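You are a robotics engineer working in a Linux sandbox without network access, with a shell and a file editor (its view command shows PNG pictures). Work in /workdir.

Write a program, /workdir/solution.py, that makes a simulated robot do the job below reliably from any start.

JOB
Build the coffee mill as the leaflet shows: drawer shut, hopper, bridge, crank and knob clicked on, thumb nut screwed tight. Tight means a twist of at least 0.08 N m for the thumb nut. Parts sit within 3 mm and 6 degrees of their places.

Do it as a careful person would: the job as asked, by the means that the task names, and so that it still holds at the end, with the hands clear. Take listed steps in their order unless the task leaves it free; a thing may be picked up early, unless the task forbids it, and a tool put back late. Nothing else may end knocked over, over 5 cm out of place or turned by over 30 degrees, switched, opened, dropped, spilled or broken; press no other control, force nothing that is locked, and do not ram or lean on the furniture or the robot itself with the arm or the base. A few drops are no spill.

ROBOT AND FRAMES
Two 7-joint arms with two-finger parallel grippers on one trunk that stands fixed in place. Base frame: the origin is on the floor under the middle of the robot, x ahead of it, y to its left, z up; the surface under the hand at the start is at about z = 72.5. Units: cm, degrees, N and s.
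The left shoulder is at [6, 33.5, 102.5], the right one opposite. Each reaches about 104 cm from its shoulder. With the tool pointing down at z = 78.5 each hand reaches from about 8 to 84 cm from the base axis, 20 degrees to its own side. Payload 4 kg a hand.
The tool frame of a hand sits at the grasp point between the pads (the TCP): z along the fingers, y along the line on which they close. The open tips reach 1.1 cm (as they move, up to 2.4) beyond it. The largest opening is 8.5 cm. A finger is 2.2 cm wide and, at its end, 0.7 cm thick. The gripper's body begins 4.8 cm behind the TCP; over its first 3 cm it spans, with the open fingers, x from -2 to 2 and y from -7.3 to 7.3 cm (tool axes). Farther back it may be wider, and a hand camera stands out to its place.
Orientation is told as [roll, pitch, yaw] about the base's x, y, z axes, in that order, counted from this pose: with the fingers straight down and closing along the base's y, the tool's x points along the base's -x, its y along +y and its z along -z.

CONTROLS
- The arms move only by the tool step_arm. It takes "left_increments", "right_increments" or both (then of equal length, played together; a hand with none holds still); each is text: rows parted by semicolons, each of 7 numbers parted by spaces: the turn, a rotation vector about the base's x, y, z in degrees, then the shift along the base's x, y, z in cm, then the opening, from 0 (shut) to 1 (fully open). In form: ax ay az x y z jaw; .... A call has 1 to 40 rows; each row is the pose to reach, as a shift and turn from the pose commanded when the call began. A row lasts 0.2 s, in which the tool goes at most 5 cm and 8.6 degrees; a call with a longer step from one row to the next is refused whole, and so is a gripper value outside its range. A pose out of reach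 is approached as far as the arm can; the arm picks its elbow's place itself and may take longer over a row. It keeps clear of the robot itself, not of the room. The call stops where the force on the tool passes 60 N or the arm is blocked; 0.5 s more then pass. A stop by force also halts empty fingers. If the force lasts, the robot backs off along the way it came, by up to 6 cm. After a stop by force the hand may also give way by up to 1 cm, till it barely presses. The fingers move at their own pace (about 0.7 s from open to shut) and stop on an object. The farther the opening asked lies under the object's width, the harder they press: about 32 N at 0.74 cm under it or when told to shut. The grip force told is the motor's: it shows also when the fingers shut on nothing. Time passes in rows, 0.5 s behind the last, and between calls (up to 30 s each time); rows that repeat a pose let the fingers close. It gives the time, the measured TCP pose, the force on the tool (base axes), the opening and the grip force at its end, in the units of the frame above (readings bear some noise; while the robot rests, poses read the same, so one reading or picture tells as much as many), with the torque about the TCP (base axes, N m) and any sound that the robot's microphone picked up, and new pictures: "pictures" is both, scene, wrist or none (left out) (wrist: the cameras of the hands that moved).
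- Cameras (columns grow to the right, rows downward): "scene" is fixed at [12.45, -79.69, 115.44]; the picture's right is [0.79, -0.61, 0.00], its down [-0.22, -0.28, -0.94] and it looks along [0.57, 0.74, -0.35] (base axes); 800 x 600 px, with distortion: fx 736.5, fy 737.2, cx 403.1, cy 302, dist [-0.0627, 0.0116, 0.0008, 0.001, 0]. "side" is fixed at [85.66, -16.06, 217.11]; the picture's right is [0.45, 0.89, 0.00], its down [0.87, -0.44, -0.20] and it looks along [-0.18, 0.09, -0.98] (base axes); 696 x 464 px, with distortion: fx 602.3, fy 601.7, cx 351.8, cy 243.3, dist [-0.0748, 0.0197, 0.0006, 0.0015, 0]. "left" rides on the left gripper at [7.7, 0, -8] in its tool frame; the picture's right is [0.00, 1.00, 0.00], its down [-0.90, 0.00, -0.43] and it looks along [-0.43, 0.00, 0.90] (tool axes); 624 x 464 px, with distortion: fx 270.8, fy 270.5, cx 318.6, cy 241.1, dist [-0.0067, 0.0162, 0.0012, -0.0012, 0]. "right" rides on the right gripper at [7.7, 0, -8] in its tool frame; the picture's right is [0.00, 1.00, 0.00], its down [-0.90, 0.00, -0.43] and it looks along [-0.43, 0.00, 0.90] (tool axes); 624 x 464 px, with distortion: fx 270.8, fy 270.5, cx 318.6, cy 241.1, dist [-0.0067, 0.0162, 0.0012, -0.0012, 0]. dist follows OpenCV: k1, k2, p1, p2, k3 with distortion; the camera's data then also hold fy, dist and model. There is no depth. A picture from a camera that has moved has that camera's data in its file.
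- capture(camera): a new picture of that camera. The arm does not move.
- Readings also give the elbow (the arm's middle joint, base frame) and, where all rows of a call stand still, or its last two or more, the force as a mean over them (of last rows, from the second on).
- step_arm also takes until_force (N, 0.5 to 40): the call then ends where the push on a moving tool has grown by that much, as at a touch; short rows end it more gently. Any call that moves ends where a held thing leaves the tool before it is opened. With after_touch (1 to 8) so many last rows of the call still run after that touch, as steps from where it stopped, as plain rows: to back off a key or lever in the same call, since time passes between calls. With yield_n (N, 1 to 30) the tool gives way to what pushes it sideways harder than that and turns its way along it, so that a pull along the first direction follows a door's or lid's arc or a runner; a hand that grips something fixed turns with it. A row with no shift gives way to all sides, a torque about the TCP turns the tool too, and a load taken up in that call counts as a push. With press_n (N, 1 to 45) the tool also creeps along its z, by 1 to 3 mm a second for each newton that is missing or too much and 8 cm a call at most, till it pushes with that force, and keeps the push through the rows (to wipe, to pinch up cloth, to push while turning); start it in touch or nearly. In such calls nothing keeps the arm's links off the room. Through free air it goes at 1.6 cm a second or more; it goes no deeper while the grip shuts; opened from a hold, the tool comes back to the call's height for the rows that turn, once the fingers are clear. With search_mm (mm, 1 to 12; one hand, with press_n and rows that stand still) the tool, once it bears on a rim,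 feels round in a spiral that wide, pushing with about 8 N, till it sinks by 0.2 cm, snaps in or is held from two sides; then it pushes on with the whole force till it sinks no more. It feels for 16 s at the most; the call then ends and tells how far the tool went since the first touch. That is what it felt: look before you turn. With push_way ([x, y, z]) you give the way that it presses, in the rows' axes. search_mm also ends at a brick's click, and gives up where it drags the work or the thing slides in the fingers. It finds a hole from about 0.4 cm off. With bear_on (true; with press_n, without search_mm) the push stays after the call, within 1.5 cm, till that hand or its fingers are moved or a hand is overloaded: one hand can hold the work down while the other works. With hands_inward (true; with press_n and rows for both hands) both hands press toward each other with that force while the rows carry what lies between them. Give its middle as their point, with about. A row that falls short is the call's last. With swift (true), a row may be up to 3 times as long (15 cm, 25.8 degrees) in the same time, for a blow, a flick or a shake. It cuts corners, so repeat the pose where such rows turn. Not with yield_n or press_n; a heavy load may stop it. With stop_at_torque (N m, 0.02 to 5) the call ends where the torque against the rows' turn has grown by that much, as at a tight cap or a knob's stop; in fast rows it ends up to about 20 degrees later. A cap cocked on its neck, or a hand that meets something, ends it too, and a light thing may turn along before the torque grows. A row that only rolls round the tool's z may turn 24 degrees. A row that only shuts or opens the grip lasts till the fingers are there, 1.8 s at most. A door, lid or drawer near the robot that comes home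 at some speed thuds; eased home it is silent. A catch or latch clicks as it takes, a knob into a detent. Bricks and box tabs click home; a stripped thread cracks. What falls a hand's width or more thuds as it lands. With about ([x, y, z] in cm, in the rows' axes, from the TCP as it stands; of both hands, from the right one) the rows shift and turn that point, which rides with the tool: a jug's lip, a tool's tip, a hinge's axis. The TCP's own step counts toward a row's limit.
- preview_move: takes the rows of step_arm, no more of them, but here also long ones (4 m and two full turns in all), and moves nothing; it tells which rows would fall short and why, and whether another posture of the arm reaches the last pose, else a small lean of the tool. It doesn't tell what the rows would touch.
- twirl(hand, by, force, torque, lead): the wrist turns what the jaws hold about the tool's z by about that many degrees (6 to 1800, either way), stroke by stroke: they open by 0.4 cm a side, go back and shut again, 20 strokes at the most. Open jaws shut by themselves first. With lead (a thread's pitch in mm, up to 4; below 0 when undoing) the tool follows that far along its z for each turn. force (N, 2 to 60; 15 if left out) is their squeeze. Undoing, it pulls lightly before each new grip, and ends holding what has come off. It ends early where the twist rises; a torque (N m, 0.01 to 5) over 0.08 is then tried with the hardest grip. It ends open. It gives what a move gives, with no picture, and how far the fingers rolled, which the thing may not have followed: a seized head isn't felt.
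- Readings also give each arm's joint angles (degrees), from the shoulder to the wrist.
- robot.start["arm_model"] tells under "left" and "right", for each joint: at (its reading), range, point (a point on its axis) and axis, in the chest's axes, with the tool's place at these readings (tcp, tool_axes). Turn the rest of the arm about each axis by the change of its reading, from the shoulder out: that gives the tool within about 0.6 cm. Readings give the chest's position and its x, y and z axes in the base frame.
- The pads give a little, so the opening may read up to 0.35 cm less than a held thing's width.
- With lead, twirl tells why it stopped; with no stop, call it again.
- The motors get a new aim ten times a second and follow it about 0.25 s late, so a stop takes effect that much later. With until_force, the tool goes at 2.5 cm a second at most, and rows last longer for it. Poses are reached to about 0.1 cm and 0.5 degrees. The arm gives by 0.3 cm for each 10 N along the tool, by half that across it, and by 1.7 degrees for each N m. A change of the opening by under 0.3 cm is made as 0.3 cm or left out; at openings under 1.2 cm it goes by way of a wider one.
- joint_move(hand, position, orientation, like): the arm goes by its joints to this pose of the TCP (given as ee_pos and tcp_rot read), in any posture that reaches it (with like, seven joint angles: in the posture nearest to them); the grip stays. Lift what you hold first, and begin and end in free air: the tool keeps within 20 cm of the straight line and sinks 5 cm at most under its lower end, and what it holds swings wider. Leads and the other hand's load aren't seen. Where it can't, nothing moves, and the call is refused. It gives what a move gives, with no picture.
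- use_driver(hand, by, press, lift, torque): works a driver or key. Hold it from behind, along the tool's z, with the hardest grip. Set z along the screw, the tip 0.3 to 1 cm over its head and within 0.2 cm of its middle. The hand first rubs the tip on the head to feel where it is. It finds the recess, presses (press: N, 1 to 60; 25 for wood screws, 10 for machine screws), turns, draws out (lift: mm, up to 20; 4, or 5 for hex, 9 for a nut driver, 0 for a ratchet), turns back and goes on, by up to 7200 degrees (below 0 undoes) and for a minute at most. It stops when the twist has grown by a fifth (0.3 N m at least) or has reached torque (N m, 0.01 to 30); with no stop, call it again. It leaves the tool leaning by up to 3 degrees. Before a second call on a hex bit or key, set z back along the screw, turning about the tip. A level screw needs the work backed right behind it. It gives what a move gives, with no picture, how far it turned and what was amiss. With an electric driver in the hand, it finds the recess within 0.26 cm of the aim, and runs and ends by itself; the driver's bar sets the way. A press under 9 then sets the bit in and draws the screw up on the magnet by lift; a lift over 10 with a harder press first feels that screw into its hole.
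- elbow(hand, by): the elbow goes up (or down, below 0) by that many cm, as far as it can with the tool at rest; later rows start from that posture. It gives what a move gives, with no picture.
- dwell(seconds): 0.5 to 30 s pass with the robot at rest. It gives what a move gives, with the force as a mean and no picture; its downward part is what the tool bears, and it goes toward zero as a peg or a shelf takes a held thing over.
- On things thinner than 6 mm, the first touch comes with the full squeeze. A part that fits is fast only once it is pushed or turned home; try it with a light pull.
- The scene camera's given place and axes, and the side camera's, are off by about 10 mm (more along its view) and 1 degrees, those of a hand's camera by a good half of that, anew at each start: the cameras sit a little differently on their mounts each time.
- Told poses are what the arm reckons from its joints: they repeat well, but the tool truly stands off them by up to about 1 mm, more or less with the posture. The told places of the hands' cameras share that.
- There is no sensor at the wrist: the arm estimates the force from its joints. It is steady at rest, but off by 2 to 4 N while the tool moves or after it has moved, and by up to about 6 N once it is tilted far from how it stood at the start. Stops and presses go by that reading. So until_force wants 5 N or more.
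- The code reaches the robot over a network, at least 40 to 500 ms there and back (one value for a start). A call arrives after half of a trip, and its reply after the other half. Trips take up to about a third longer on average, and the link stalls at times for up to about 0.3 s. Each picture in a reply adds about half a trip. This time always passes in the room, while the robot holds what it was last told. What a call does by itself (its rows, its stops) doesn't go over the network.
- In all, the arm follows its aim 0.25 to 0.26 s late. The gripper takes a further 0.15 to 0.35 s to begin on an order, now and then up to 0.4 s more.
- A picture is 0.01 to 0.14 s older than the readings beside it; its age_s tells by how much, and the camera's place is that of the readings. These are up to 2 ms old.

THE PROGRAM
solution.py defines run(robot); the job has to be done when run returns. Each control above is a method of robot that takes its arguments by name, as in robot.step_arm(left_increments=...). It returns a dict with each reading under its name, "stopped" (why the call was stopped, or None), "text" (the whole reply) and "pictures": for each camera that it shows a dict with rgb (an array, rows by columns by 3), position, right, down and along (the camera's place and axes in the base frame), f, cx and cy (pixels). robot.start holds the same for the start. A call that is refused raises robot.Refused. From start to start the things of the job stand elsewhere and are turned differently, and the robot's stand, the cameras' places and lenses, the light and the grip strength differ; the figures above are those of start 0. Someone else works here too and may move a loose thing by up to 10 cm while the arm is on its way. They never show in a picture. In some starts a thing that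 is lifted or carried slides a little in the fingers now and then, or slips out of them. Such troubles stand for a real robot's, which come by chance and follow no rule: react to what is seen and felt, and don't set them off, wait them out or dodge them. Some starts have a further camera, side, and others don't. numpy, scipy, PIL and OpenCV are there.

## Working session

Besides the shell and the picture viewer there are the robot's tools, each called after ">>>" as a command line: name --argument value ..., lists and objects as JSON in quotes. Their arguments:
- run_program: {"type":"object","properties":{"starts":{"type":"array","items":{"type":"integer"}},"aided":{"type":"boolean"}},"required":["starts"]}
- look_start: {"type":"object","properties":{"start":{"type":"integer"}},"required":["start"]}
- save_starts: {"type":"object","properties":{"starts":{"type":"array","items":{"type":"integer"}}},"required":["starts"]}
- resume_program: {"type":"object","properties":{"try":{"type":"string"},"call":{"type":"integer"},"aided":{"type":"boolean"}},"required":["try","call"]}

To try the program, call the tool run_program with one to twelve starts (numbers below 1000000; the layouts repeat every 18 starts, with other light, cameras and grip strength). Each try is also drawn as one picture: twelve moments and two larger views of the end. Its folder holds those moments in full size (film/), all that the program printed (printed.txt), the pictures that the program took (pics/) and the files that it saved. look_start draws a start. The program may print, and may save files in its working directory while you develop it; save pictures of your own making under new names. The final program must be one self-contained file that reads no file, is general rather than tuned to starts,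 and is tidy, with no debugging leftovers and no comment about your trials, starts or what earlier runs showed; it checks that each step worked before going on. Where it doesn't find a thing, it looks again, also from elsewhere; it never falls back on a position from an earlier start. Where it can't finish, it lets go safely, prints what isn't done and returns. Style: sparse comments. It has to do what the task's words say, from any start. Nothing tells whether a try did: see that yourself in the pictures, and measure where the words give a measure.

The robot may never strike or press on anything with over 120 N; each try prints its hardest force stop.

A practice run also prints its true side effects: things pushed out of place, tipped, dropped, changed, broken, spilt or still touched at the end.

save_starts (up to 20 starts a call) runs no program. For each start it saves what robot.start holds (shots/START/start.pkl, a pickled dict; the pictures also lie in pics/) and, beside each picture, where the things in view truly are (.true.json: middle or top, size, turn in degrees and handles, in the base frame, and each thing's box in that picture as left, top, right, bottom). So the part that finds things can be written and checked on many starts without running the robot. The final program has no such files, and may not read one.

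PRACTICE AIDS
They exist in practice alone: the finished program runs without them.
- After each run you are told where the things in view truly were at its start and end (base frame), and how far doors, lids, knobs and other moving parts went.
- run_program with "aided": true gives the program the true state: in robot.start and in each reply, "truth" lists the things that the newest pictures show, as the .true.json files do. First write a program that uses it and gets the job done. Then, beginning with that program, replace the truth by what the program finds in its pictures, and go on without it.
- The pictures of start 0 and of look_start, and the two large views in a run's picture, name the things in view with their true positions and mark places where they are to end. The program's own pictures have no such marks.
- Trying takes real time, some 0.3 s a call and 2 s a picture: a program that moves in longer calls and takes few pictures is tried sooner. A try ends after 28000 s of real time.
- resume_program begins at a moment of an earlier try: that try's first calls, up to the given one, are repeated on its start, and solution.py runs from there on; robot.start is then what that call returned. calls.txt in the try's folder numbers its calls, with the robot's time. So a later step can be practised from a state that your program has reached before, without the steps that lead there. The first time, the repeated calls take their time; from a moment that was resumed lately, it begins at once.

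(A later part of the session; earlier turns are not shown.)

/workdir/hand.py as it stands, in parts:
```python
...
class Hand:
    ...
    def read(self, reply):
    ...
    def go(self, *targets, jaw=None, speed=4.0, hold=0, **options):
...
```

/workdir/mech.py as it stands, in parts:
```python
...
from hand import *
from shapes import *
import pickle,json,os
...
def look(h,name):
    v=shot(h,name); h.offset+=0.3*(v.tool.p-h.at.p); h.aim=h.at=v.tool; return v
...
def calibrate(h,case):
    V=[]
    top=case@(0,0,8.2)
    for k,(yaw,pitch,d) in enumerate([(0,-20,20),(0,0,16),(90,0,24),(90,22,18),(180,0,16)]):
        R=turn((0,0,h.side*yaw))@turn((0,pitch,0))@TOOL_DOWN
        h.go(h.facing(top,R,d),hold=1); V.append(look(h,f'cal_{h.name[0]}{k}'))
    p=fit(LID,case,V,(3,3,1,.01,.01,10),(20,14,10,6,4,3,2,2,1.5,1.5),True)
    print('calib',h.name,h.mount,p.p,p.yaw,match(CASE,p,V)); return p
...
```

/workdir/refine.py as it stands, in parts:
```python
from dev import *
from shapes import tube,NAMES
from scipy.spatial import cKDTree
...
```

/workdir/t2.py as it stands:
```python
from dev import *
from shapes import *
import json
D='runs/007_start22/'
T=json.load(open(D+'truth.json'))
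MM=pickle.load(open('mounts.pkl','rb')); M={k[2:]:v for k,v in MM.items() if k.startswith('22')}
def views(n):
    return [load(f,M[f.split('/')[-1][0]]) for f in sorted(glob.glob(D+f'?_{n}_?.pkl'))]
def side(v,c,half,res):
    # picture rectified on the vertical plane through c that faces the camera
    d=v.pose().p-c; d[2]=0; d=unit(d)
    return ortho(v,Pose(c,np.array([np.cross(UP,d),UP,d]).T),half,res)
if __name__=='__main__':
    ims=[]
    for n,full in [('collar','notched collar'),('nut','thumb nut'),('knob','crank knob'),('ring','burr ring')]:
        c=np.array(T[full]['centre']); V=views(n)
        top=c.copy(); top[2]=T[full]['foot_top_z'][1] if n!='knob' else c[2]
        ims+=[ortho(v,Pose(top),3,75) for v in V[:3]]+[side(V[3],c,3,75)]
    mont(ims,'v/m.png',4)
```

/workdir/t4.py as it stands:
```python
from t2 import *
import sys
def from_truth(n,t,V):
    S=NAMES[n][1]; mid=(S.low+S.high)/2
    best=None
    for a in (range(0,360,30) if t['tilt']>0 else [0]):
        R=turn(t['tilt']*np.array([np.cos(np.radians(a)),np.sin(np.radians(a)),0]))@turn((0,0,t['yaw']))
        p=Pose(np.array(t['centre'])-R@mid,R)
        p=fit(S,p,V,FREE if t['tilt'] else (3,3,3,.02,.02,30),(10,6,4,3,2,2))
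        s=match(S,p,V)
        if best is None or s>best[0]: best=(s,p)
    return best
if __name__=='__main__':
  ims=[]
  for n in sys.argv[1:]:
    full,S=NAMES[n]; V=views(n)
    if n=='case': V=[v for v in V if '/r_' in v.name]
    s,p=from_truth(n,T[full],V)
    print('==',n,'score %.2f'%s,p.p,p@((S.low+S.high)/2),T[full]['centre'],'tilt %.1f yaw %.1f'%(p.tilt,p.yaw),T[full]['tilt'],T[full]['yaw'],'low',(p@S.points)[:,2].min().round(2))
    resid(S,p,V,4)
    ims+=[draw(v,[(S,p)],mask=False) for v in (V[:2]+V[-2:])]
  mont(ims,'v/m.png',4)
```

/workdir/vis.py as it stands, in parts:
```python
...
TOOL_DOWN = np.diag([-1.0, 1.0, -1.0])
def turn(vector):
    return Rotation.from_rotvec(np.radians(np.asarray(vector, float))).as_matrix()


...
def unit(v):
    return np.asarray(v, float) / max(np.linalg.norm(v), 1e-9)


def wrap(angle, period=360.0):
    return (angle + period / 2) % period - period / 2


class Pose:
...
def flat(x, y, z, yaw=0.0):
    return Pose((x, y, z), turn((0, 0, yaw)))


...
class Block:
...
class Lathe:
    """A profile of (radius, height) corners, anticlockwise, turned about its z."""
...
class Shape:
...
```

View /workdir/v/m.png

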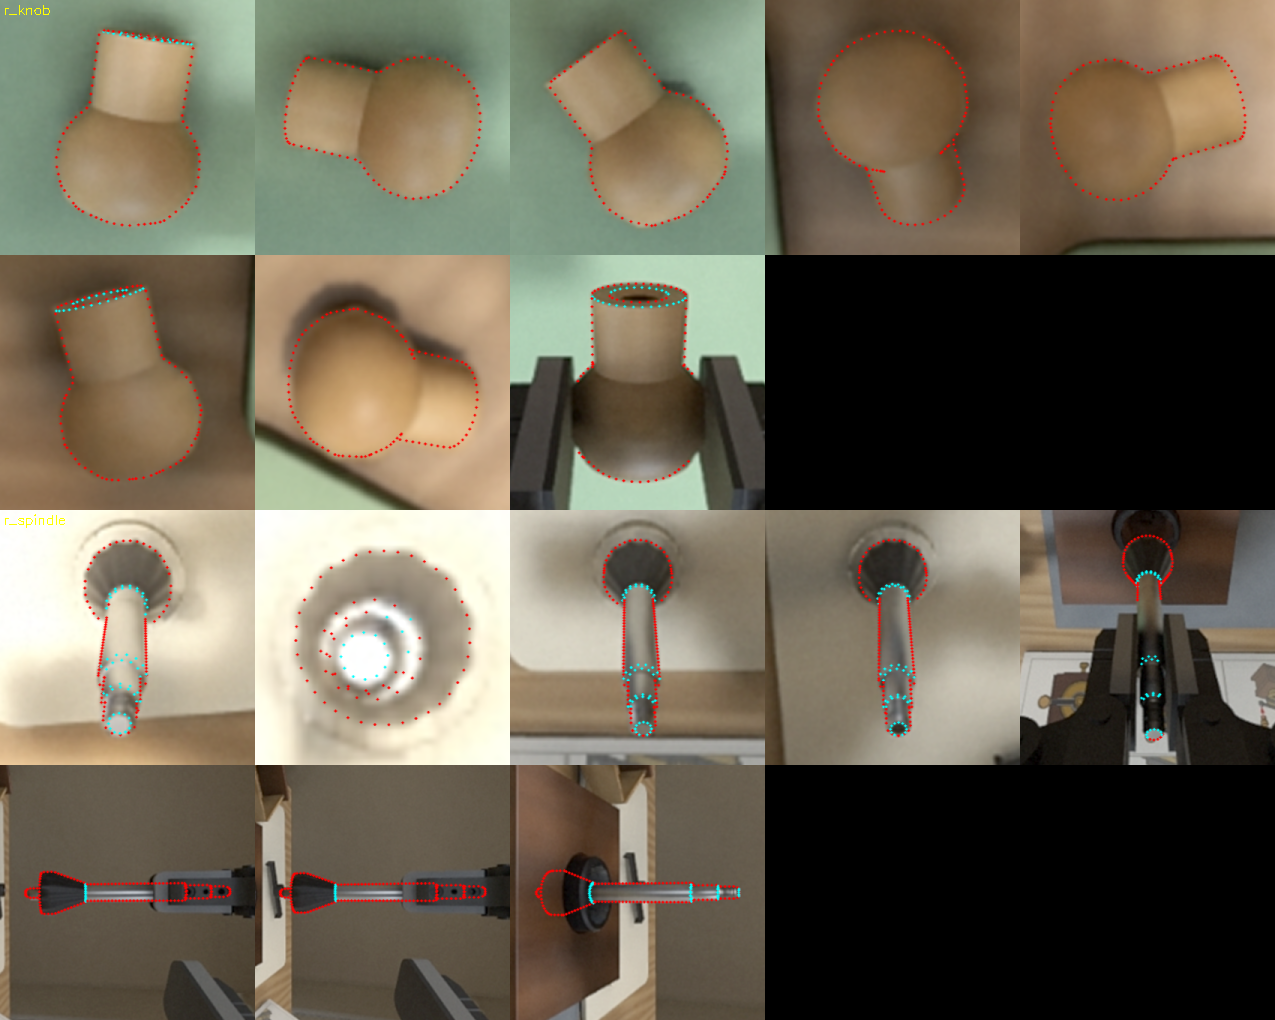

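```bash
cd /workdir; mkdir -p old; mv t[0-9]*.py lib.py old/; cp old/t2.py old/t4.py .; cp shapes.py hand.py vis.py mech.py old/
python3 - <<'E'
s=open('vis.py').read()
s=s.replace("    return Rotation.from_rotvec(np.radians(np.asarray(vector, float))).as_matrix()","    return cv2.Rodrigues(np.radians(np.asarray(vector, float)))[0]")
open('vis.py','w').write(s)
E
cat > shapes.py <<'E'
from vis import *


def tube(inner, outer, low, high, x=0.0, cut=None):
    return Lathe([(inner, low), (outer, low), (outer, high), (inner, high)], Pose((x, 0, 0)), cut)


LID = Shape(Block((-5.92, 5.92), (-5.92, 5.92), (6.15, 8.2)), step=0.3)
CASE = Shape(*LID.solids, Block((-5.4, 5.4), (-5.4, 5.4), (1.1, 6.2)), Block((-6.5, 6.5), (-5.4, 6.5), (0.0, 1.2)),
             Block((-3.77, 3.77), (-5.4, 4.5), (1.2, 5.2), cut=(0, -1, 0)), tube(0, 2.18, 6.2, 8.2, cut=(0, 0, 1)), step=0.4)
DRAWER = Shape(Block((-3.7, 3.7), (-0.1, 8.8), (0.0, 3.72)), Block((-3.3, 3.3), (-0.05, 8.8), (0.38, 3.72), cut=(0, 0.6, 0.6)),
               Block((-3.35, 3.35), (8.78, 9.2), (0.2, 3.54)), Block((-4.34, 4.34), (-0.76, -0.06), (0.0, 4.35)),
               Lathe([(0, 0.7), (0.4, 0.7), (0.4, 1.5), (1.0, 1.85), (1.0, 2.55), (0.7, 2.9), (0, 2.9)], Pose((0, 0, 2.2), turn((90, 0, 0)))),
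               step=0.35)
RING = Shape(Lathe([(1.44, 0), (1.82, 0), (2.03, 0.21), (2.03, 3.0), (1.62, 3.0)]), step=0.2)
SPINDLE = Shape(Lathe([(0, 0), (0.2, 0), (0.33, 0.15), (0.33, 0.95), (1.25, 0.95), (1.25, 1.65), (0.55, 3.5), (0.49, 3.5), (0.49, 8.9),
                       (0.37, 8.9), (0.37, 10.2), (0.29, 10.2), (0.29, 11.0), (0.19, 11.15), (0, 11.15)]), step=0.2)
HOPPER = Shape(Lathe([(2.12, 0), (2.98, 0), (2.98, 0.21), (2.5, 0.26), (2.5, 1.1), (2.95, 1.4), (3.61, 1.9), (4.1, 2.5), (4.34, 3.2),
                      (4.43, 4.0), (4.25, 4.0), (4.12, 3.2), (3.85, 2.55), (3.36, 2.0), (2.12, 1.24)]), step=0.3)
BRIDGE = Shape(tube(0.63, 1.07, 0.74, 2.08), Block((-4.91, -0.8), (-0.68, 0.68), (0.76, 1.18)), Block((0.8, 4.91), (-0.68, 0.68), (0.76, 1.18)),
               Block((-4.91, -4.56), (-0.68, 0.68), (0, 0.86)), Block((4.56, 4.91), (-0.68, 0.68), (0, 0.86)), step=0.2)
COLLAR = Shape(tube(0.63, 1.45, 0, 0.8), step=0.15)
CRANK = Shape(tube(0.48, 0.96, 0, 1.17), Block((0.7, 7.3), (-0.57, 0.57), (0.38, 0.8)), tube(0, 0.78, 0.07, 1.02, 7.7),
              Lathe([(0, 0.8), (0.32, 0.8), (0.32, 2.08), (0.22, 2.2), (0, 2.2)], Pose((7.7, 0, 0))), step=0.2)
NUT = Shape(Lathe([(0.33, 0), (1.17, 0), (1.17, 1.14), (0.87, 1.14), (0.8, 1.44), (0.47, 1.7), (0, 1.8), (0, 0.9), (0.33, 0.9)]), step=0.15)
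KNOB = Shape(Lathe([(0.42, 0), (0.86, 0), (0.86, 1.4), (1.13, 1.7), (1.31, 2.05), (1.34, 2.5), (1.2, 2.9), (0.9, 3.25), (0.45, 3.44),
                    (0, 3.5), (0, 1.3), (0.42, 1.3)]), step=0.15)
E
cat > names.py <<'E'
from shapes import *
NAMES={'case':('coffee mill case',CASE),'drawer':('grounds drawer',DRAWER),'ring':('burr ring',RING),'spindle':('burr spindle',SPINDLE),'hopper':('bean hopper',HOPPER),'bridge':('bearing bridge',BRIDGE),'collar':('notched collar',COLLAR),'crank':('mill crank',CRANK),'nut':('thumb nut',NUT),'knob':('crank knob',KNOB)}
E
sed -i 's/^from shapes import \*/from names import */' mech.py t2.py; sed -i 's/from shapes import tube,NAMES/from names import */' refine.py
cat > arm.py <<'E'
from shapes import *

OPEN = 8.5


def tool_pose(p, yaw=0.0, lean=(0, 0, 0)):
    return Pose(p, turn(lean) @ turn((0, 0, yaw)) @ TOOL_DOWN)


def swing(a, b):
    """The shortest turn that takes direction a to direction b."""
    axis = np.cross(a, b)
    return unit(axis) * np.degrees(np.arctan2(np.linalg.norm(axis), a @ b))


class Arm:
    def __init__(self, model, chest):
        self.zero = np.array(model["at"])
        self.low, self.high = np.array(model["range"]).T
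        self.points, self.axes = chest @ model["point"], np.array(model["axis"]) @ chest.R.T
        self.tool = chest @ Pose(model["tcp"], np.array(model["tool_axes"]).T)
        self.roll_sense = np.sign(self.axes[6] @ self.tool.R[:, 2])

    def forward(self, joints):
        moved, points, axes = Pose(), [], []
        for point, axis, angle in zip(self.points, self.axes, joints - self.zero):
            points.append(moved @ point)
            axes.append(moved.R @ axis)
            R = turn(axis * angle)
            moved = moved @ Pose(point - R @ point, R)
        return moved @ self.tool, np.array(points), np.array(axes)

    def solve(self, target, joints):
        """The nearest posture that points the tool as the target does, or None."""
        joints = np.array(joints, float)
        for _ in range(40):
            tool, points, axes = self.forward(joints)
            miss = np.concatenate([target.p - tool.p, 30 * np.radians(swing(tool.R[:, 2], target.R[:, 2]))])
            if np.linalg.norm(miss) < 0.2:
                twist = Pose(R=tool.R.T @ target.R).yaw
                joints[6] = wrap(joints[6] + self.roll_sense * twist)
                return joints
            slopes = np.hstack([np.cross(axes, tool.p - points), 30 * axes]).T
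            step = np.degrees(slopes.T @ np.linalg.solve(slopes @ slopes.T + 2 * np.eye(6), miss))
            joints[:6] = np.clip(joints + step * min(1, 12 / np.abs(step).max()), self.low, self.high)[:6]
        return None
E
cat > collect.py <<'E'
import sys; sys.path.insert(0,'/workdir')
from mech import *
def run(robot):
    L=Hand(robot,'left'); R=Hand(robot,'right')
    T={t['name']:t for t in robot.start['truth']}
    t=T['coffee mill case']; case=flat(*t['centre'][:2],72.5,t['yaw'])
    LOG=[]
    step=robot.step_arm
    class P:
        start=robot.start; capture=robot.capture
        def step_arm(self,**k):
            r=step(**k); LOG.append({a:r[a] for a in r if a!='pictures' and a!='truth'}); return r
    L.robot=R.robot=P()
    home=lambda h: h.go(tool_pose((38,h.side*38,106),0))
    home(R); home(L)
    for h in (L,R):
        for k,(x,y) in enumerate([(42,36),(58,36),(60,12),(42,12)]):
            h.go(tool_pose((x,h.side*y,98),0),hold=1); v=look(h,f'ov_{h.name[0]}{k}'); T.update(v.truth)
        try: calibrate(h,case)
        except Exception as e: print(e)
        h.go(h.aim.moved((0,0,8))); home(h)
    pickle.dump(dict(T=T,ml=L.mount,mr=R.mount,log=LOG,start={a:b for a,b in robot.start.items() if a!='pictures'}),open('data.pkl','wb'))
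E
cp collect.py solution.py
```

```text
(no output)
```

>>> run_program --starts '[36,37,38,39,40,41,42,43,44]' --aided true

```text
start 36: the program crashed; ended at 6 s after 3 calls; force stops 0; side effects: none; picture: runs/024_start36/film.png
truly, at the start (base frame, cm): coffee mill case middle [58.5, -5.7, 76.6], turned 171.0 degrees; grounds drawer middle [53.7, 24.0, 75.5], turned -74.0 degrees; burr ring middle [70.0, 35.1, 74.5], turned -121.0 degrees; burr spindle middle [72.8, 17.2, 79.1], turned -91.0 degrees; notched collar middle [78.0, -41.5, 72.9], turned -75.0 degrees; bean hopper middle [75.0, -22.3, 75.3], turned -28.0 degrees; bearing bridge middle [72.8, 26.4, 74.3], turned -20.0 degrees; mill crank middle [51.0, -31.3, 74.4], turned 162.0 degrees; thumb nut middle [52.5, -40.1, 73.8], turned -23.0 degrees; crank knob middle [79.8, -34.6, 73.7], turned 26.0 degrees; green prep board middle [61.5, -29.9, 72.9], turned -104.0 degrees; cream prep board middle [62.9, 22.9, 73.4], turned -91.0 degrees
truly, at the end (base frame, cm): coffee mill case middle [58.5, -5.7, 76.6], turned 171.0 degrees; grounds drawer middle [53.7, 24.0, 75.5], turned -74.0 degrees; burr ring middle [70.0, 35.1, 74.5], turned -121.0 degrees; burr spindle middle [72.8, 17.2, 79.1], turned -91.0 degrees; notched collar middle [78.0, -41.5, 72.9], turned -75.0 degrees; bean hopper middle [75.0, -22.3, 75.3], turned -28.0 degrees; bearing bridge middle [72.8, 26.4, 74.3], turned -20.0 degrees; mill crank middle [51.0, -31.3, 74.4], turned 162.0 degrees; thumb nut middle [52.5, -40.1, 73.8], turned -23.0 degrees; crank knob middle [79.8, -34.6, 73.7], turned 26.0 degrees; cream prep board middle [62.9, 22.9, 73.4], turned -91.0 degrees; green prep board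 middle [61.5, -29.9, 72.9], turned -104.0 degrees
Traceback (most recent call last):
  File "solution.py", line 18, in run
    h.go(tool_pose((x,h.side*y,98),0),hold=1); v=look(h,f'ov_{h.name[0]}{k}'); T.update(v.truth)
                                                 ~~~~^^^^^^^^^^^^^^^^^^^^^^^^
  File "/workdir/mech.py", line 17, in look
    v=shot(h,name); h.offset+=0.3*(v.tool.p-h.at.p); h.aim=h.at=v.tool; return v
  File "/workdir/mech.py", line 12, in shot
    r=h.robot.capture(camera=h.name); P=dict(r['pictures'][h.name]); P['gap']=h.gap; P['mount']=h.mount.copy(); P['truth']=r.get('truth')
TypeError: Robot.__getattr__.<locals>.call() takes 0 positional arguments but 1 was given

start 37: the program crashed; ended at 6 s after 3 calls; force stops 0; side effects: none; picture: runs/024_start37/film.png
truly, at the start (base frame, cm): coffee mill case middle [58.3, -4.9, 76.6], turned 82.0 degrees; grounds drawer middle [61.2, 17.8, 75.5], turned 8.0 degrees; burr ring middle [51.9, 31.5, 74.8], turned 178.0 degrees; burr spindle middle [74.3, 19.0, 79.1], turned -88.0 degrees; notched collar middle [71.5, -34.2, 73.7], turned 150.0 degrees; bean hopper middle [76.7, -20.1, 75.1], turned -180.0 degrees; bearing bridge middle [73.9, 28.0, 74.3], turned 42.0 degrees; mill crank middle [61.4, -23.8, 74.4], turned 61.0 degrees; thumb nut middle [65.3, -37.9, 74.2], turned -9.0 degrees; crank knob middle [74.6, -45.8, 73.7], turned -86.0 degrees; cream prep board middle [64.1, 24.3, 73.4], turned -88.0 degrees; green prep board middle [65.1, -32.1, 72.9], turned -91.0 degrees
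truly, at the end (base frame, cm): coffee mill case middle [58.3, -4.9, 76.6], turned 82.0 degrees; grounds drawer middle [61.2, 17.8, 75.5], turned 8.0 degrees; burr ring middle [51.9, 31.5, 74.8], turned 178.0 degrees; burr spindle middle [74.3, 19.0, 79.1], turned -88.0 degrees; notched collar middle [71.5, -34.2, 73.7], turned 150.0 degrees; bean hopper middle [76.7, -20.1, 75.1], turned -180.0 degrees; bearing bridge middle [73.9, 28.0, 74.3], turned 42.0 degrees; mill crank middle [61.4, -23.8, 74.4], turned 61.0 degrees; thumb nut middle [65.3, -37.9, 74.2], turned -9.0 degrees; crank knob middle [74.6, -45.8, 73.7], turned -86.0 degrees; cream prep board middle [64.1, 24.3, 73.4], turned -88.0 degrees; green prep board middle [65.1, -32.1, 72.9], turned -91.0 degrees
Traceback (most recent call last):
  File "solution.py", line 18, in run
    h.go(tool_pose((x,h.side*y,98),0),hold=1); v=look(h,f'ov_{h.name[0]}{k}'); T.update(v.truth)
                                                 ~~~~^^^^^^^^^^^^^^^^^^^^^^^^
  File "/workdir/mech.py", line 17, in look
    v=shot(h,name); h.offset+=0.3*(v.tool.p-h.at.p); h.aim=h.at=v.tool; return v
  File "/workdir/mech.py", line 12, in shot
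    r=h.robot.capture(camera=h.name); P=dict(r['pictures'][h.name]); P['gap']=h.gap; P['mount']=h.mount.copy(); P['truth']=r.get('truth')
TypeError: Robot.__getattr__.<locals>.call() takes 0 positional arguments but 1 was given

start 38: the program crashed; ended at 6 s after 3 calls; force stops 0; side effects: none; picture: runs/024_start38/film.png
truly, at the start (base frame, cm): coffee mill case middle [65.9, 9.2, 76.6], turned 107.0 degrees; grounds drawer middle [53.9, 26.6, 75.5], turned -114.0 degrees; burr ring middle [56.8, 41.6, 74.8], turned -111.0 degrees; burr spindle middle [72.5, 26.4, 79.1], turned -92.0 degrees; notched collar middle [55.4, -19.2, 73.7], turned -27.0 degrees; bean hopper middle [74.7, -12.4, 75.3], turned 165.0 degrees; bearing bridge middle [65.8, 39.0, 74.0], turned -85.0 degrees; mill crank middle [48.2, -10.6, 74.1], turned -83.0 degrees; thumb nut middle [59.1, -30.9, 74.2], turned 11.0 degrees; crank knob middle [71.3, -26.9, 74.5], turned 141.0 degrees; cream prep board middle [62.7, 32.3, 73.4], turned -92.0 degrees; green prep board middle [63.7, -23.0, 72.9], turned -84.0 degrees
truly, at the end (base frame, cm): coffee mill case middle [65.9, 9.2, 76.6], turned 107.0 degrees; grounds drawer middle [53.9, 26.6, 75.5], turned -114.0 degrees; burr ring middle [56.8, 41.6, 74.8], turned -111.0 degrees; burr spindle middle [72.5, 26.4, 79.1], turned -92.0 degrees; notched collar middle [55.4, -19.2, 73.7], turned -27.0 degrees; bean hopper middle [74.7, -12.4, 75.3], turned 165.0 degrees; bearing bridge middle [65.8, 39.0, 74.0], turned -85.0 degrees; mill crank middle [48.2, -10.6, 74.1], turned -83.0 degrees; thumb nut middle [59.1, -30.9, 74.2], turned 11.0 degrees; crank knob middle [71.3, -26.9, 74.5], turned 141.0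 degrees; cream prep board middle [62.7, 32.3, 73.4], turned -92.0 degrees; green prep board middle [63.7, -23.0, 72.9], turned -84.0 degrees
Traceback (most recent call last):
  File "solution.py", line 18, in run
    h.go(tool_pose((x,h.side*y,98),0),hold=1); v=look(h,f'ov_{h.name[0]}{k}'); T.update(v.truth)
                                                 ~~~~^^^^^^^^^^^^^^^^^^^^^^^^
  File "/workdir/mech.py", line 17, in look
    v=shot(h,name); h.offset+=0.3*(v.tool.p-h.at.p); h.aim=h.at=v.tool; return v
  File "/workdir/mech.py", line 12, in shot
    r=h.robot.capture(camera=h.name); P=dict(r['pictures'][h.name]); P['gap']=h.gap; P['mount']=h.mount.copy(); P['truth']=r.get('truth')
TypeError: Robot.__getattr__.<locals>.call() takes 0 positional arguments but 1 was given

start 39: the program crashed; ended at 6 s after 3 calls; force stops 0; side effects: none; picture: runs/024_start39/film.png
truly, at the start (base frame, cm): coffee mill case middle [53.4, -11.1, 76.6], turned -176.0 degrees; grounds drawer middle [53.8, 7.0, 75.5], turned 169.0 degrees; burr ring middle [67.8, 13.4, 74.8], turned -105.0 degrees; burr spindle middle [64.2, 5.1, 79.1], turned -90.0 degrees; notched collar middle [67.5, -37.6, 73.7], turned -142.0 degrees; bean hopper middle [50.4, -45.3, 75.3], turned -19.0 degrees; bearing bridge middle [71.8, 26.5, 73.5], turned 175.0 degrees; mill crank middle [71.6, -29.1, 73.6], turned -83.0 degrees; thumb nut middle [44.1, -36.4, 74.2], turned -29.0 degrees; crank knob middle [60.9, -23.7, 74.0], turned 48.0 degrees; cream prep board middle [54.3, 10.7, 73.4], turned -90.0 degrees; green prep board middle [56.4, -36.5, 72.9], turned -81.0 degrees
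truly, at the end (base frame, cm): coffee mill case middle [53.4, -11.1, 76.6], turned -176.0 degrees; grounds drawer middle [53.8, 7.0, 75.5], turned 169.0 degrees; burr ring middle [67.8, 13.4, 74.8], turned -105.0 degrees; burr spindle middle [64.2, 5.1, 79.1], turned -90.0 degrees; notched collar middle [67.5, -37.6, 73.7], turned -142.0 degrees; bean hopper middle [50.4, -45.3, 75.3], turned -19.0 degrees; bearing bridge middle [71.8, 26.5, 73.5], turned 175.0 degrees; mill crank middle [71.6, -29.1, 73.6], turned -83.0 degrees; thumb nut middle [44.1, -36.4, 74.2], turned -29.0 degrees; crank knob middle [60.9, -23.7, 74.0], turned 48.0 degrees; cream prep board middle [54.3, 10.7, 73.4], turned -90.0 degrees; green prep board middle [56.4, -36.5, 72.9], turned -81.0 degrees
Traceback (most recent call last):
  File "solution.py", line 18, in run
    h.go(tool_pose((x,h.side*y,98),0),hold=1); v=look(h,f'ov_{h.name[0]}{k}'); T.update(v.truth)
                                                 ~~~~^^^^^^^^^^^^^^^^^^^^^^^^
  File "/workdir/mech.py", line 17, in look
    v=shot(h,name); h.offset+=0.3*(v.tool.p-h.at.p); h.aim=h.at=v.tool; return v
  File "/workdir/mech.py", line 12, in shot
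    r=h.robot.capture(camera=h.name); P=dict(r['pictures'][h.name]); P['gap']=h.gap; P['mount']=h.mount.copy(); P['truth']=r.get('truth')
TypeError: Robot.__getattr__.<locals>.call() takes 0 positional arguments but 1 was given

start 40: the program crashed; ended at 5 s after 3 calls; force stops 0; side effects: none; picture: runs/024_start40/film.png
truly, at the start (base frame, cm): coffee mill case middle [55.7, -8.6, 76.6], turned -97.0 degrees; grounds drawer middle [38.1, 6.3, 75.5], turned 98.0 degrees; burr ring middle [42.8, 22.7, 74.8], turned 5.0 degrees; burr spindle middle [63.3, 9.6, 79.1], turned -86.0 degrees; notched collar middle [54.2, -27.0, 73.7], turned -156.0 degrees; bean hopper middle [43.1, -46.2, 75.1], turned 4.0 degrees; bearing bridge middle [60.1, 24.2, 74.0], turned 148.0 degrees; mill crank middle [62.1, -41.9, 74.1], turned -27.0 degrees; thumb nut middle [39.8, -25.0, 74.2], turned -36.0 degrees; crank knob middle [33.1, -21.0, 73.7], turned 110.0 degrees; green prep board middle [46.2, -34.2, 72.9], turned -88.0 degrees; cream prep board middle [52.9, 14.3, 73.4], turned -86.0 degrees
truly, at the end (base frame, cm): coffee mill case middle [55.7, -8.6, 76.6], turned -97.0 degrees; grounds drawer middle [38.1, 6.3, 75.5], turned 98.0 degrees; burr ring middle [42.8, 22.7, 74.8], turned 5.0 degrees; burr spindle middle [63.3, 9.6, 79.1], turned -86.0 degrees; notched collar middle [54.2, -27.0, 73.7], turned -156.0 degrees; bean hopper middle [43.1, -46.2, 75.1], turned 4.0 degrees; bearing bridge middle [60.1, 24.2, 74.0], turned 148.0 degrees; mill crank middle [62.1, -41.9, 74.1], turned -27.0 degrees; thumb nut middle [39.8, -25.0, 74.2], turned -36.0 degrees; crank knob middle [33.1, -21.0, 73.7], turned 110.0 degrees; green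 prep board middle [46.2, -34.2, 72.9], turned -88.0 degrees; cream prep board middle [52.9, 14.3, 73.4], turned -86.0 degrees; yellow beaker middle [58.5, -60.0, 76.9], turned -90.0 degrees
Traceback (most recent call last):
  File "solution.py", line 18, in run
    h.go(tool_pose((x,h.side*y,98),0),hold=1); v=look(h,f'ov_{h.name[0]}{k}'); T.update(v.truth)
                                                 ~~~~^^^^^^^^^^^^^^^^^^^^^^^^
  File "/workdir/mech.py", line 17, in look
    v=shot(h,name); h.offset+=0.3*(v.tool.p-h.at.p); h.aim=h.at=v.tool; return v
  File "/workdir/mech.py", line 12, in shot
    r=h.robot.capture(camera=h.name); P=dict(r['pictures'][h.name]); P['gap']=h.gap; P['mount']=h.mount.copy(); P['truth']=r.get('truth')
TypeError: Robot.__getattr__.<locals>.call() takes 0 positional arguments but 1 was given

start 41: the program crashed; ended at 5 s after 3 calls; force stops 0; side effects: none; picture: runs/024_start41/film.png
truly, at the start (base frame, cm): coffee mill case middle [56.8, 5.4, 76.6], turned 89.0 degrees; grounds drawer middle [40.0, 29.8, 75.5], turned -69.0 degrees; burr ring middle [55.9, 32.2, 74.8], turned -162.0 degrees; burr spindle middle [63.8, 27.8, 79.1], turned -93.0 degrees; notched collar middle [54.5, -28.7, 73.7], turned 159.0 degrees; bean hopper middle [60.0, -10.5, 75.2], turned -168.0 degrees; bearing bridge middle [63.3, 20.3, 73.5], turned -179.0 degrees; mill crank middle [43.1, -9.4, 74.1], turned 140.0 degrees; thumb nut middle [63.7, -32.3, 74.2], turned 175.0 degrees; crank knob middle [41.4, -29.1, 74.5], turned -138.0 degrees; cream prep board middle [54.1, 33.8, 73.4], turned -93.0 degrees; green prep board middle [51.2, -21.9, 72.9], turned -92.0 degrees
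truly, at the end (base frame, cm): coffee mill case middle [56.8, 5.4, 76.6], turned 89.0 degrees; grounds drawer middle [40.0, 29.8, 75.5], turned -69.0 degrees; burr ring middle [55.9, 32.2, 74.8], turned -162.0 degrees; burr spindle middle [63.8, 27.8, 79.1], turned -93.0 degrees; notched collar middle [54.5, -28.7, 73.7], turned 159.0 degrees; bean hopper middle [60.0, -10.5, 75.2], turned -168.0 degrees; bearing bridge middle [63.3, 20.3, 73.5], turned -179.0 degrees; mill crank middle [43.1, -9.4, 74.1], turned 140.0 degrees; thumb nut middle [63.7, -32.3, 74.2], turned 175.0 degrees; crank knob middle [41.4, -29.1, 74.5], turned -138.0 degrees; cream prep board middle [54.1, 33.8, 73.4], turned -93.0 degrees; green prep board middle [51.2, -21.9, 72.9], turned -92.0 degrees; yellow beaker middle [63.5, -45.0, 76.9], turned -90.0 degrees; yellow beaker lid middle [62.5, -55.5, 73.5], turned -90.0 degrees
Traceback (most recent call last):
  File "solution.py", line 18, in run
    h.go(tool_pose((x,h.side*y,98),0),hold=1); v=look(h,f'ov_{h.name[0]}{k}'); T.update(v.truth)
                                                 ~~~~^^^^^^^^^^^^^^^^^^^^^^^^
  File "/workdir/mech.py", line 17, in look
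    v=shot(h,name); h.offset+=0.3*(v.tool.p-h.at.p); h.aim=h.at=v.tool; return v
  File "/workdir/mech.py", line 12, in shot
    r=h.robot.capture(camera=h.name); P=dict(r['pictures'][h.name]); P['gap']=h.gap; P['mount']=h.mount.copy(); P['truth']=r.get('truth')
TypeError: Robot.__getattr__.<locals>.call() takes 0 positional arguments but 1 was given

start 42: the program crashed; ended at 6 s after 3 calls; force stops 0; side effects: none; picture: runs/024_start42/film.png
truly, at the start (base frame, cm): coffee mill case middle [65.2, 0.3, 76.6], turned -21.0 degrees; grounds drawer middle [53.7, 20.6, 75.5], turned 84.0 degrees; burr ring middle [66.8, 16.5, 74.6], turned -144.0 degrees; burr spindle middle [72.2, 23.3, 79.1], turned -85.0 degrees; notched collar middle [58.6, -20.2, 73.7], turned 69.0 degrees; bean hopper middle [78.3, -22.0, 75.0], turned 86.0 degrees; bearing bridge middle [68.2, 35.1, 74.3], turned 56.0 degrees; mill crank middle [57.8, -32.8, 74.4], turned 71.0 degrees; thumb nut middle [46.2, -36.2, 74.2], turned 20.0 degrees; crank knob middle [47.7, -25.8, 74.5], turned -65.0 degrees; cream prep board middle [61.8, 28.0, 73.4], turned -85.0 degrees; green prep board middle [60.8, -28.6, 72.9], turned -98.0 degrees
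truly, at the end (base frame, cm): coffee mill case middle [65.2, 0.3, 76.6], turned -21.0 degrees; grounds drawer middle [53.7, 20.6, 75.5], turned 84.0 degrees; burr ring middle [66.8, 16.5, 74.6], turned -144.0 degrees; burr spindle middle [72.2, 23.3, 79.1], turned -85.0 degrees; notched collar middle [58.6, -20.2, 73.7], turned 69.0 degrees; bean hopper middle [78.3, -22.0, 75.0], turned 86.0 degrees; bearing bridge middle [68.2, 35.1, 74.3], turned 56.0 degrees; mill crank middle [57.8, -32.8, 74.4], turned 71.0 degrees; thumb nut middle [46.2, -36.2, 74.2], turned 20.0 degrees; crank knob middle [47.7, -25.8, 74.5], turned -65.0 degrees; cream prep board middle [61.8, 28.0, 73.4], turned -85.0 degrees; green prep board middle [60.8, -28.6, 72.9], turned -98.0 degrees
Traceback (most recent call last):
  File "solution.py", line 18, in run
    h.go(tool_pose((x,h.side*y,98),0),hold=1); v=look(h,f'ov_{h.name[0]}{k}'); T.update(v.truth)
                                                 ~~~~^^^^^^^^^^^^^^^^^^^^^^^^
  File "/workdir/mech.py", line 17, in look
    v=shot(h,name); h.offset+=0.3*(v.tool.p-h.at.p); h.aim=h.at=v.tool; return v
  File "/workdir/mech.py", line 12, in shot
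    r=h.robot.capture(camera=h.name); P=dict(r['pictures'][h.name]); P['gap']=h.gap; P['mount']=h.mount.copy(); P['truth']=r.get('truth')
TypeError: Robot.__getattr__.<locals>.call() takes 0 positional arguments but 1 was given

start 43: the program crashed; ended at 5 s after 3 calls; force stops 0; side effects: none; picture: runs/024_start43/film.png
truly, at the start (base frame, cm): coffee mill case middle [69.5, -4.1, 76.6], turned -105.0 degrees; grounds drawer middle [50.0, 15.4, 75.3], turned 53.0 degrees; burr ring middle [59.7, 29.8, 74.8], turned 156.0 degrees; burr spindle middle [72.7, 21.8, 79.1], turned -93.0 degrees; notched collar middle [56.2, -37.7, 73.7], turned 88.0 degrees; bean hopper middle [77.7, -18.8, 75.0], turned 86.0 degrees; bearing bridge middle [64.1, 17.8, 74.0], turned 28.0 degrees; mill crank middle [70.8, -30.8, 74.4], turned 12.0 degrees; thumb nut middle [51.8, -20.0, 74.2], turned 118.0 degrees; crank knob middle [61.5, -30.8, 74.5], turned -154.0 degrees; green prep board middle [62.5, -29.6, 72.9], turned -85.0 degrees; cream prep board middle [63.0, 27.8, 73.4], turned -93.0 degrees; yellow beaker middle [73.5, -50.0, 76.9], turned -90.0 degrees
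truly, at the end (base frame, cm): coffee mill case middle [69.5, -4.1, 76.6], turned -105.0 degrees; grounds drawer middle [50.0, 15.4, 75.3], turned 53.0 degrees; burr ring middle [59.7, 29.8, 74.8], turned 156.0 degrees; burr spindle middle [72.7, 21.8, 79.1], turned -93.0 degrees; notched collar middle [56.2, -37.7, 73.7], turned 88.0 degrees; bean hopper middle [77.7, -18.8, 75.0], turned 86.0 degrees; bearing bridge middle [64.1, 17.8, 74.0], turned 28.0 degrees; mill crank middle [70.8, -30.8, 74.4], turned 12.0 degrees; thumb nut middle [51.8, -20.0, 74.2], turned 118.0 degrees; crank knob middle [61.5, -30.8, 74.5], turned -154.0 degrees; cream prep board middle [63.0, 27.8, 73.4], turned -93.0 degrees; green prep board middle [62.5, -29.6, 72.9], turned -85.0 degrees
Traceback (most recent call last):
  File "solution.py", line 18, in run
    h.go(tool_pose((x,h.side*y,98),0),hold=1); v=look(h,f'ov_{h.name[0]}{k}'); T.update(v.truth)
                                                 ~~~~^^^^^^^^^^^^^^^^^^^^^^^^
  File "/workdir/mech.py", line 17, in look
    v=shot(h,name); h.offset+=0.3*(v.tool.p-h.at.p); h.aim=h.at=v.tool; return v
  File "/workdir/mech.py", line 12, in shot
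    r=h.robot.capture(camera=h.name); P=dict(r['pictures'][h.name]); P['gap']=h.gap; P['mount']=h.mount.copy(); P['truth']=r.get('truth')
TypeError: Robot.__getattr__.<locals>.call() takes 0 positional arguments but 1 was given

start 44: the program crashed; ended at 6 s after 3 calls; force stops 0; side effects: none; picture: runs/024_start44/film.png
truly, at the start (base frame, cm): coffee mill case middle [53.8, -2.9, 76.6], turned -168.0 degrees; grounds drawer middle [48.4, 18.5, 75.5], turned 114.0 degrees; burr ring middle [68.1, 29.3, 74.8], turned -32.0 degrees; burr spindle middle [63.4, 18.0, 79.1], turned -92.0 degrees; notched collar middle [46.3, -40.1, 73.7], turned -59.0 degrees; bean hopper middle [41.2, -18.1, 75.2], turned 53.0 degrees; bearing bridge middle [51.4, 32.2, 74.3], turned -150.0 degrees; mill crank middle [39.8, -29.0, 74.4], turned -13.0 degrees; thumb nut middle [73.2, -24.6, 73.4], turned 38.0 degrees; crank knob middle [63.4, -20.3, 74.0], turned 16.0 degrees; cream prep board middle [53.6, 23.8, 73.4], turned -92.0 degrees; green prep board middle [51.4, -31.0, 72.9], turned -96.0 degrees; coffee mill leaflet middle [83.9, 7.4, 85.8], turned -92.0 degrees
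truly, at the end (base frame, cm): coffee mill case middle [53.8, -2.9, 76.6], turned -168.0 degrees; grounds drawer middle [48.4, 18.5, 75.5], turned 114.0 degrees; burr ring middle [68.1, 29.3, 74.8], turned -32.0 degrees; burr spindle middle [63.4, 18.0, 79.1], turned -92.0 degrees; notched collar middle [46.3, -40.1, 73.7], turned -59.0 degrees; bean hopper middle [41.2, -18.1, 75.2], turned 53.0 degrees; bearing bridge middle [51.4, 32.2, 74.3], turned -150.0 degrees; mill crank middle [39.8, -29.0, 74.4], turned -13.0 degrees; thumb nut middle [73.2, -24.6, 73.4], turned 38.0 degrees; crank knob middle [63.4, -20.3, 74.0], turned 16.0 degrees; cream prep board middle [53.6, 23.8, 73.4], turned -92.0 degrees; green prep board middle [51.4, -31.0, 72.9], turned -96.0 degrees; yellow beaker middle [63.5, -55.0, 76.9], turned -90.0 degrees
Traceback (most recent call last):
  File "solution.py", line 18, in run
    h.go(tool_pose((x,h.side*y,98),0),hold=1); v=look(h,f'ov_{h.name[0]}{k}'); T.update(v.truth)
                                                 ~~~~^^^^^^^^^^^^^^^^^^^^^^^^
  File "/workdir/mech.py", line 17, in look
    v=shot(h,name); h.offset+=0.3*(v.tool.p-h.at.p); h.aim=h.at=v.tool; return v
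  File "/workdir/mech.py", line 12, in shot
    r=h.robot.capture(camera=h.name); P=dict(r['pictures'][h.name]); P['gap']=h.gap; P['mount']=h.mount.copy(); P['truth']=r.get('truth')
TypeError: Robot.__getattr__.<locals>.call() takes 0 positional arguments but 1 was given
```

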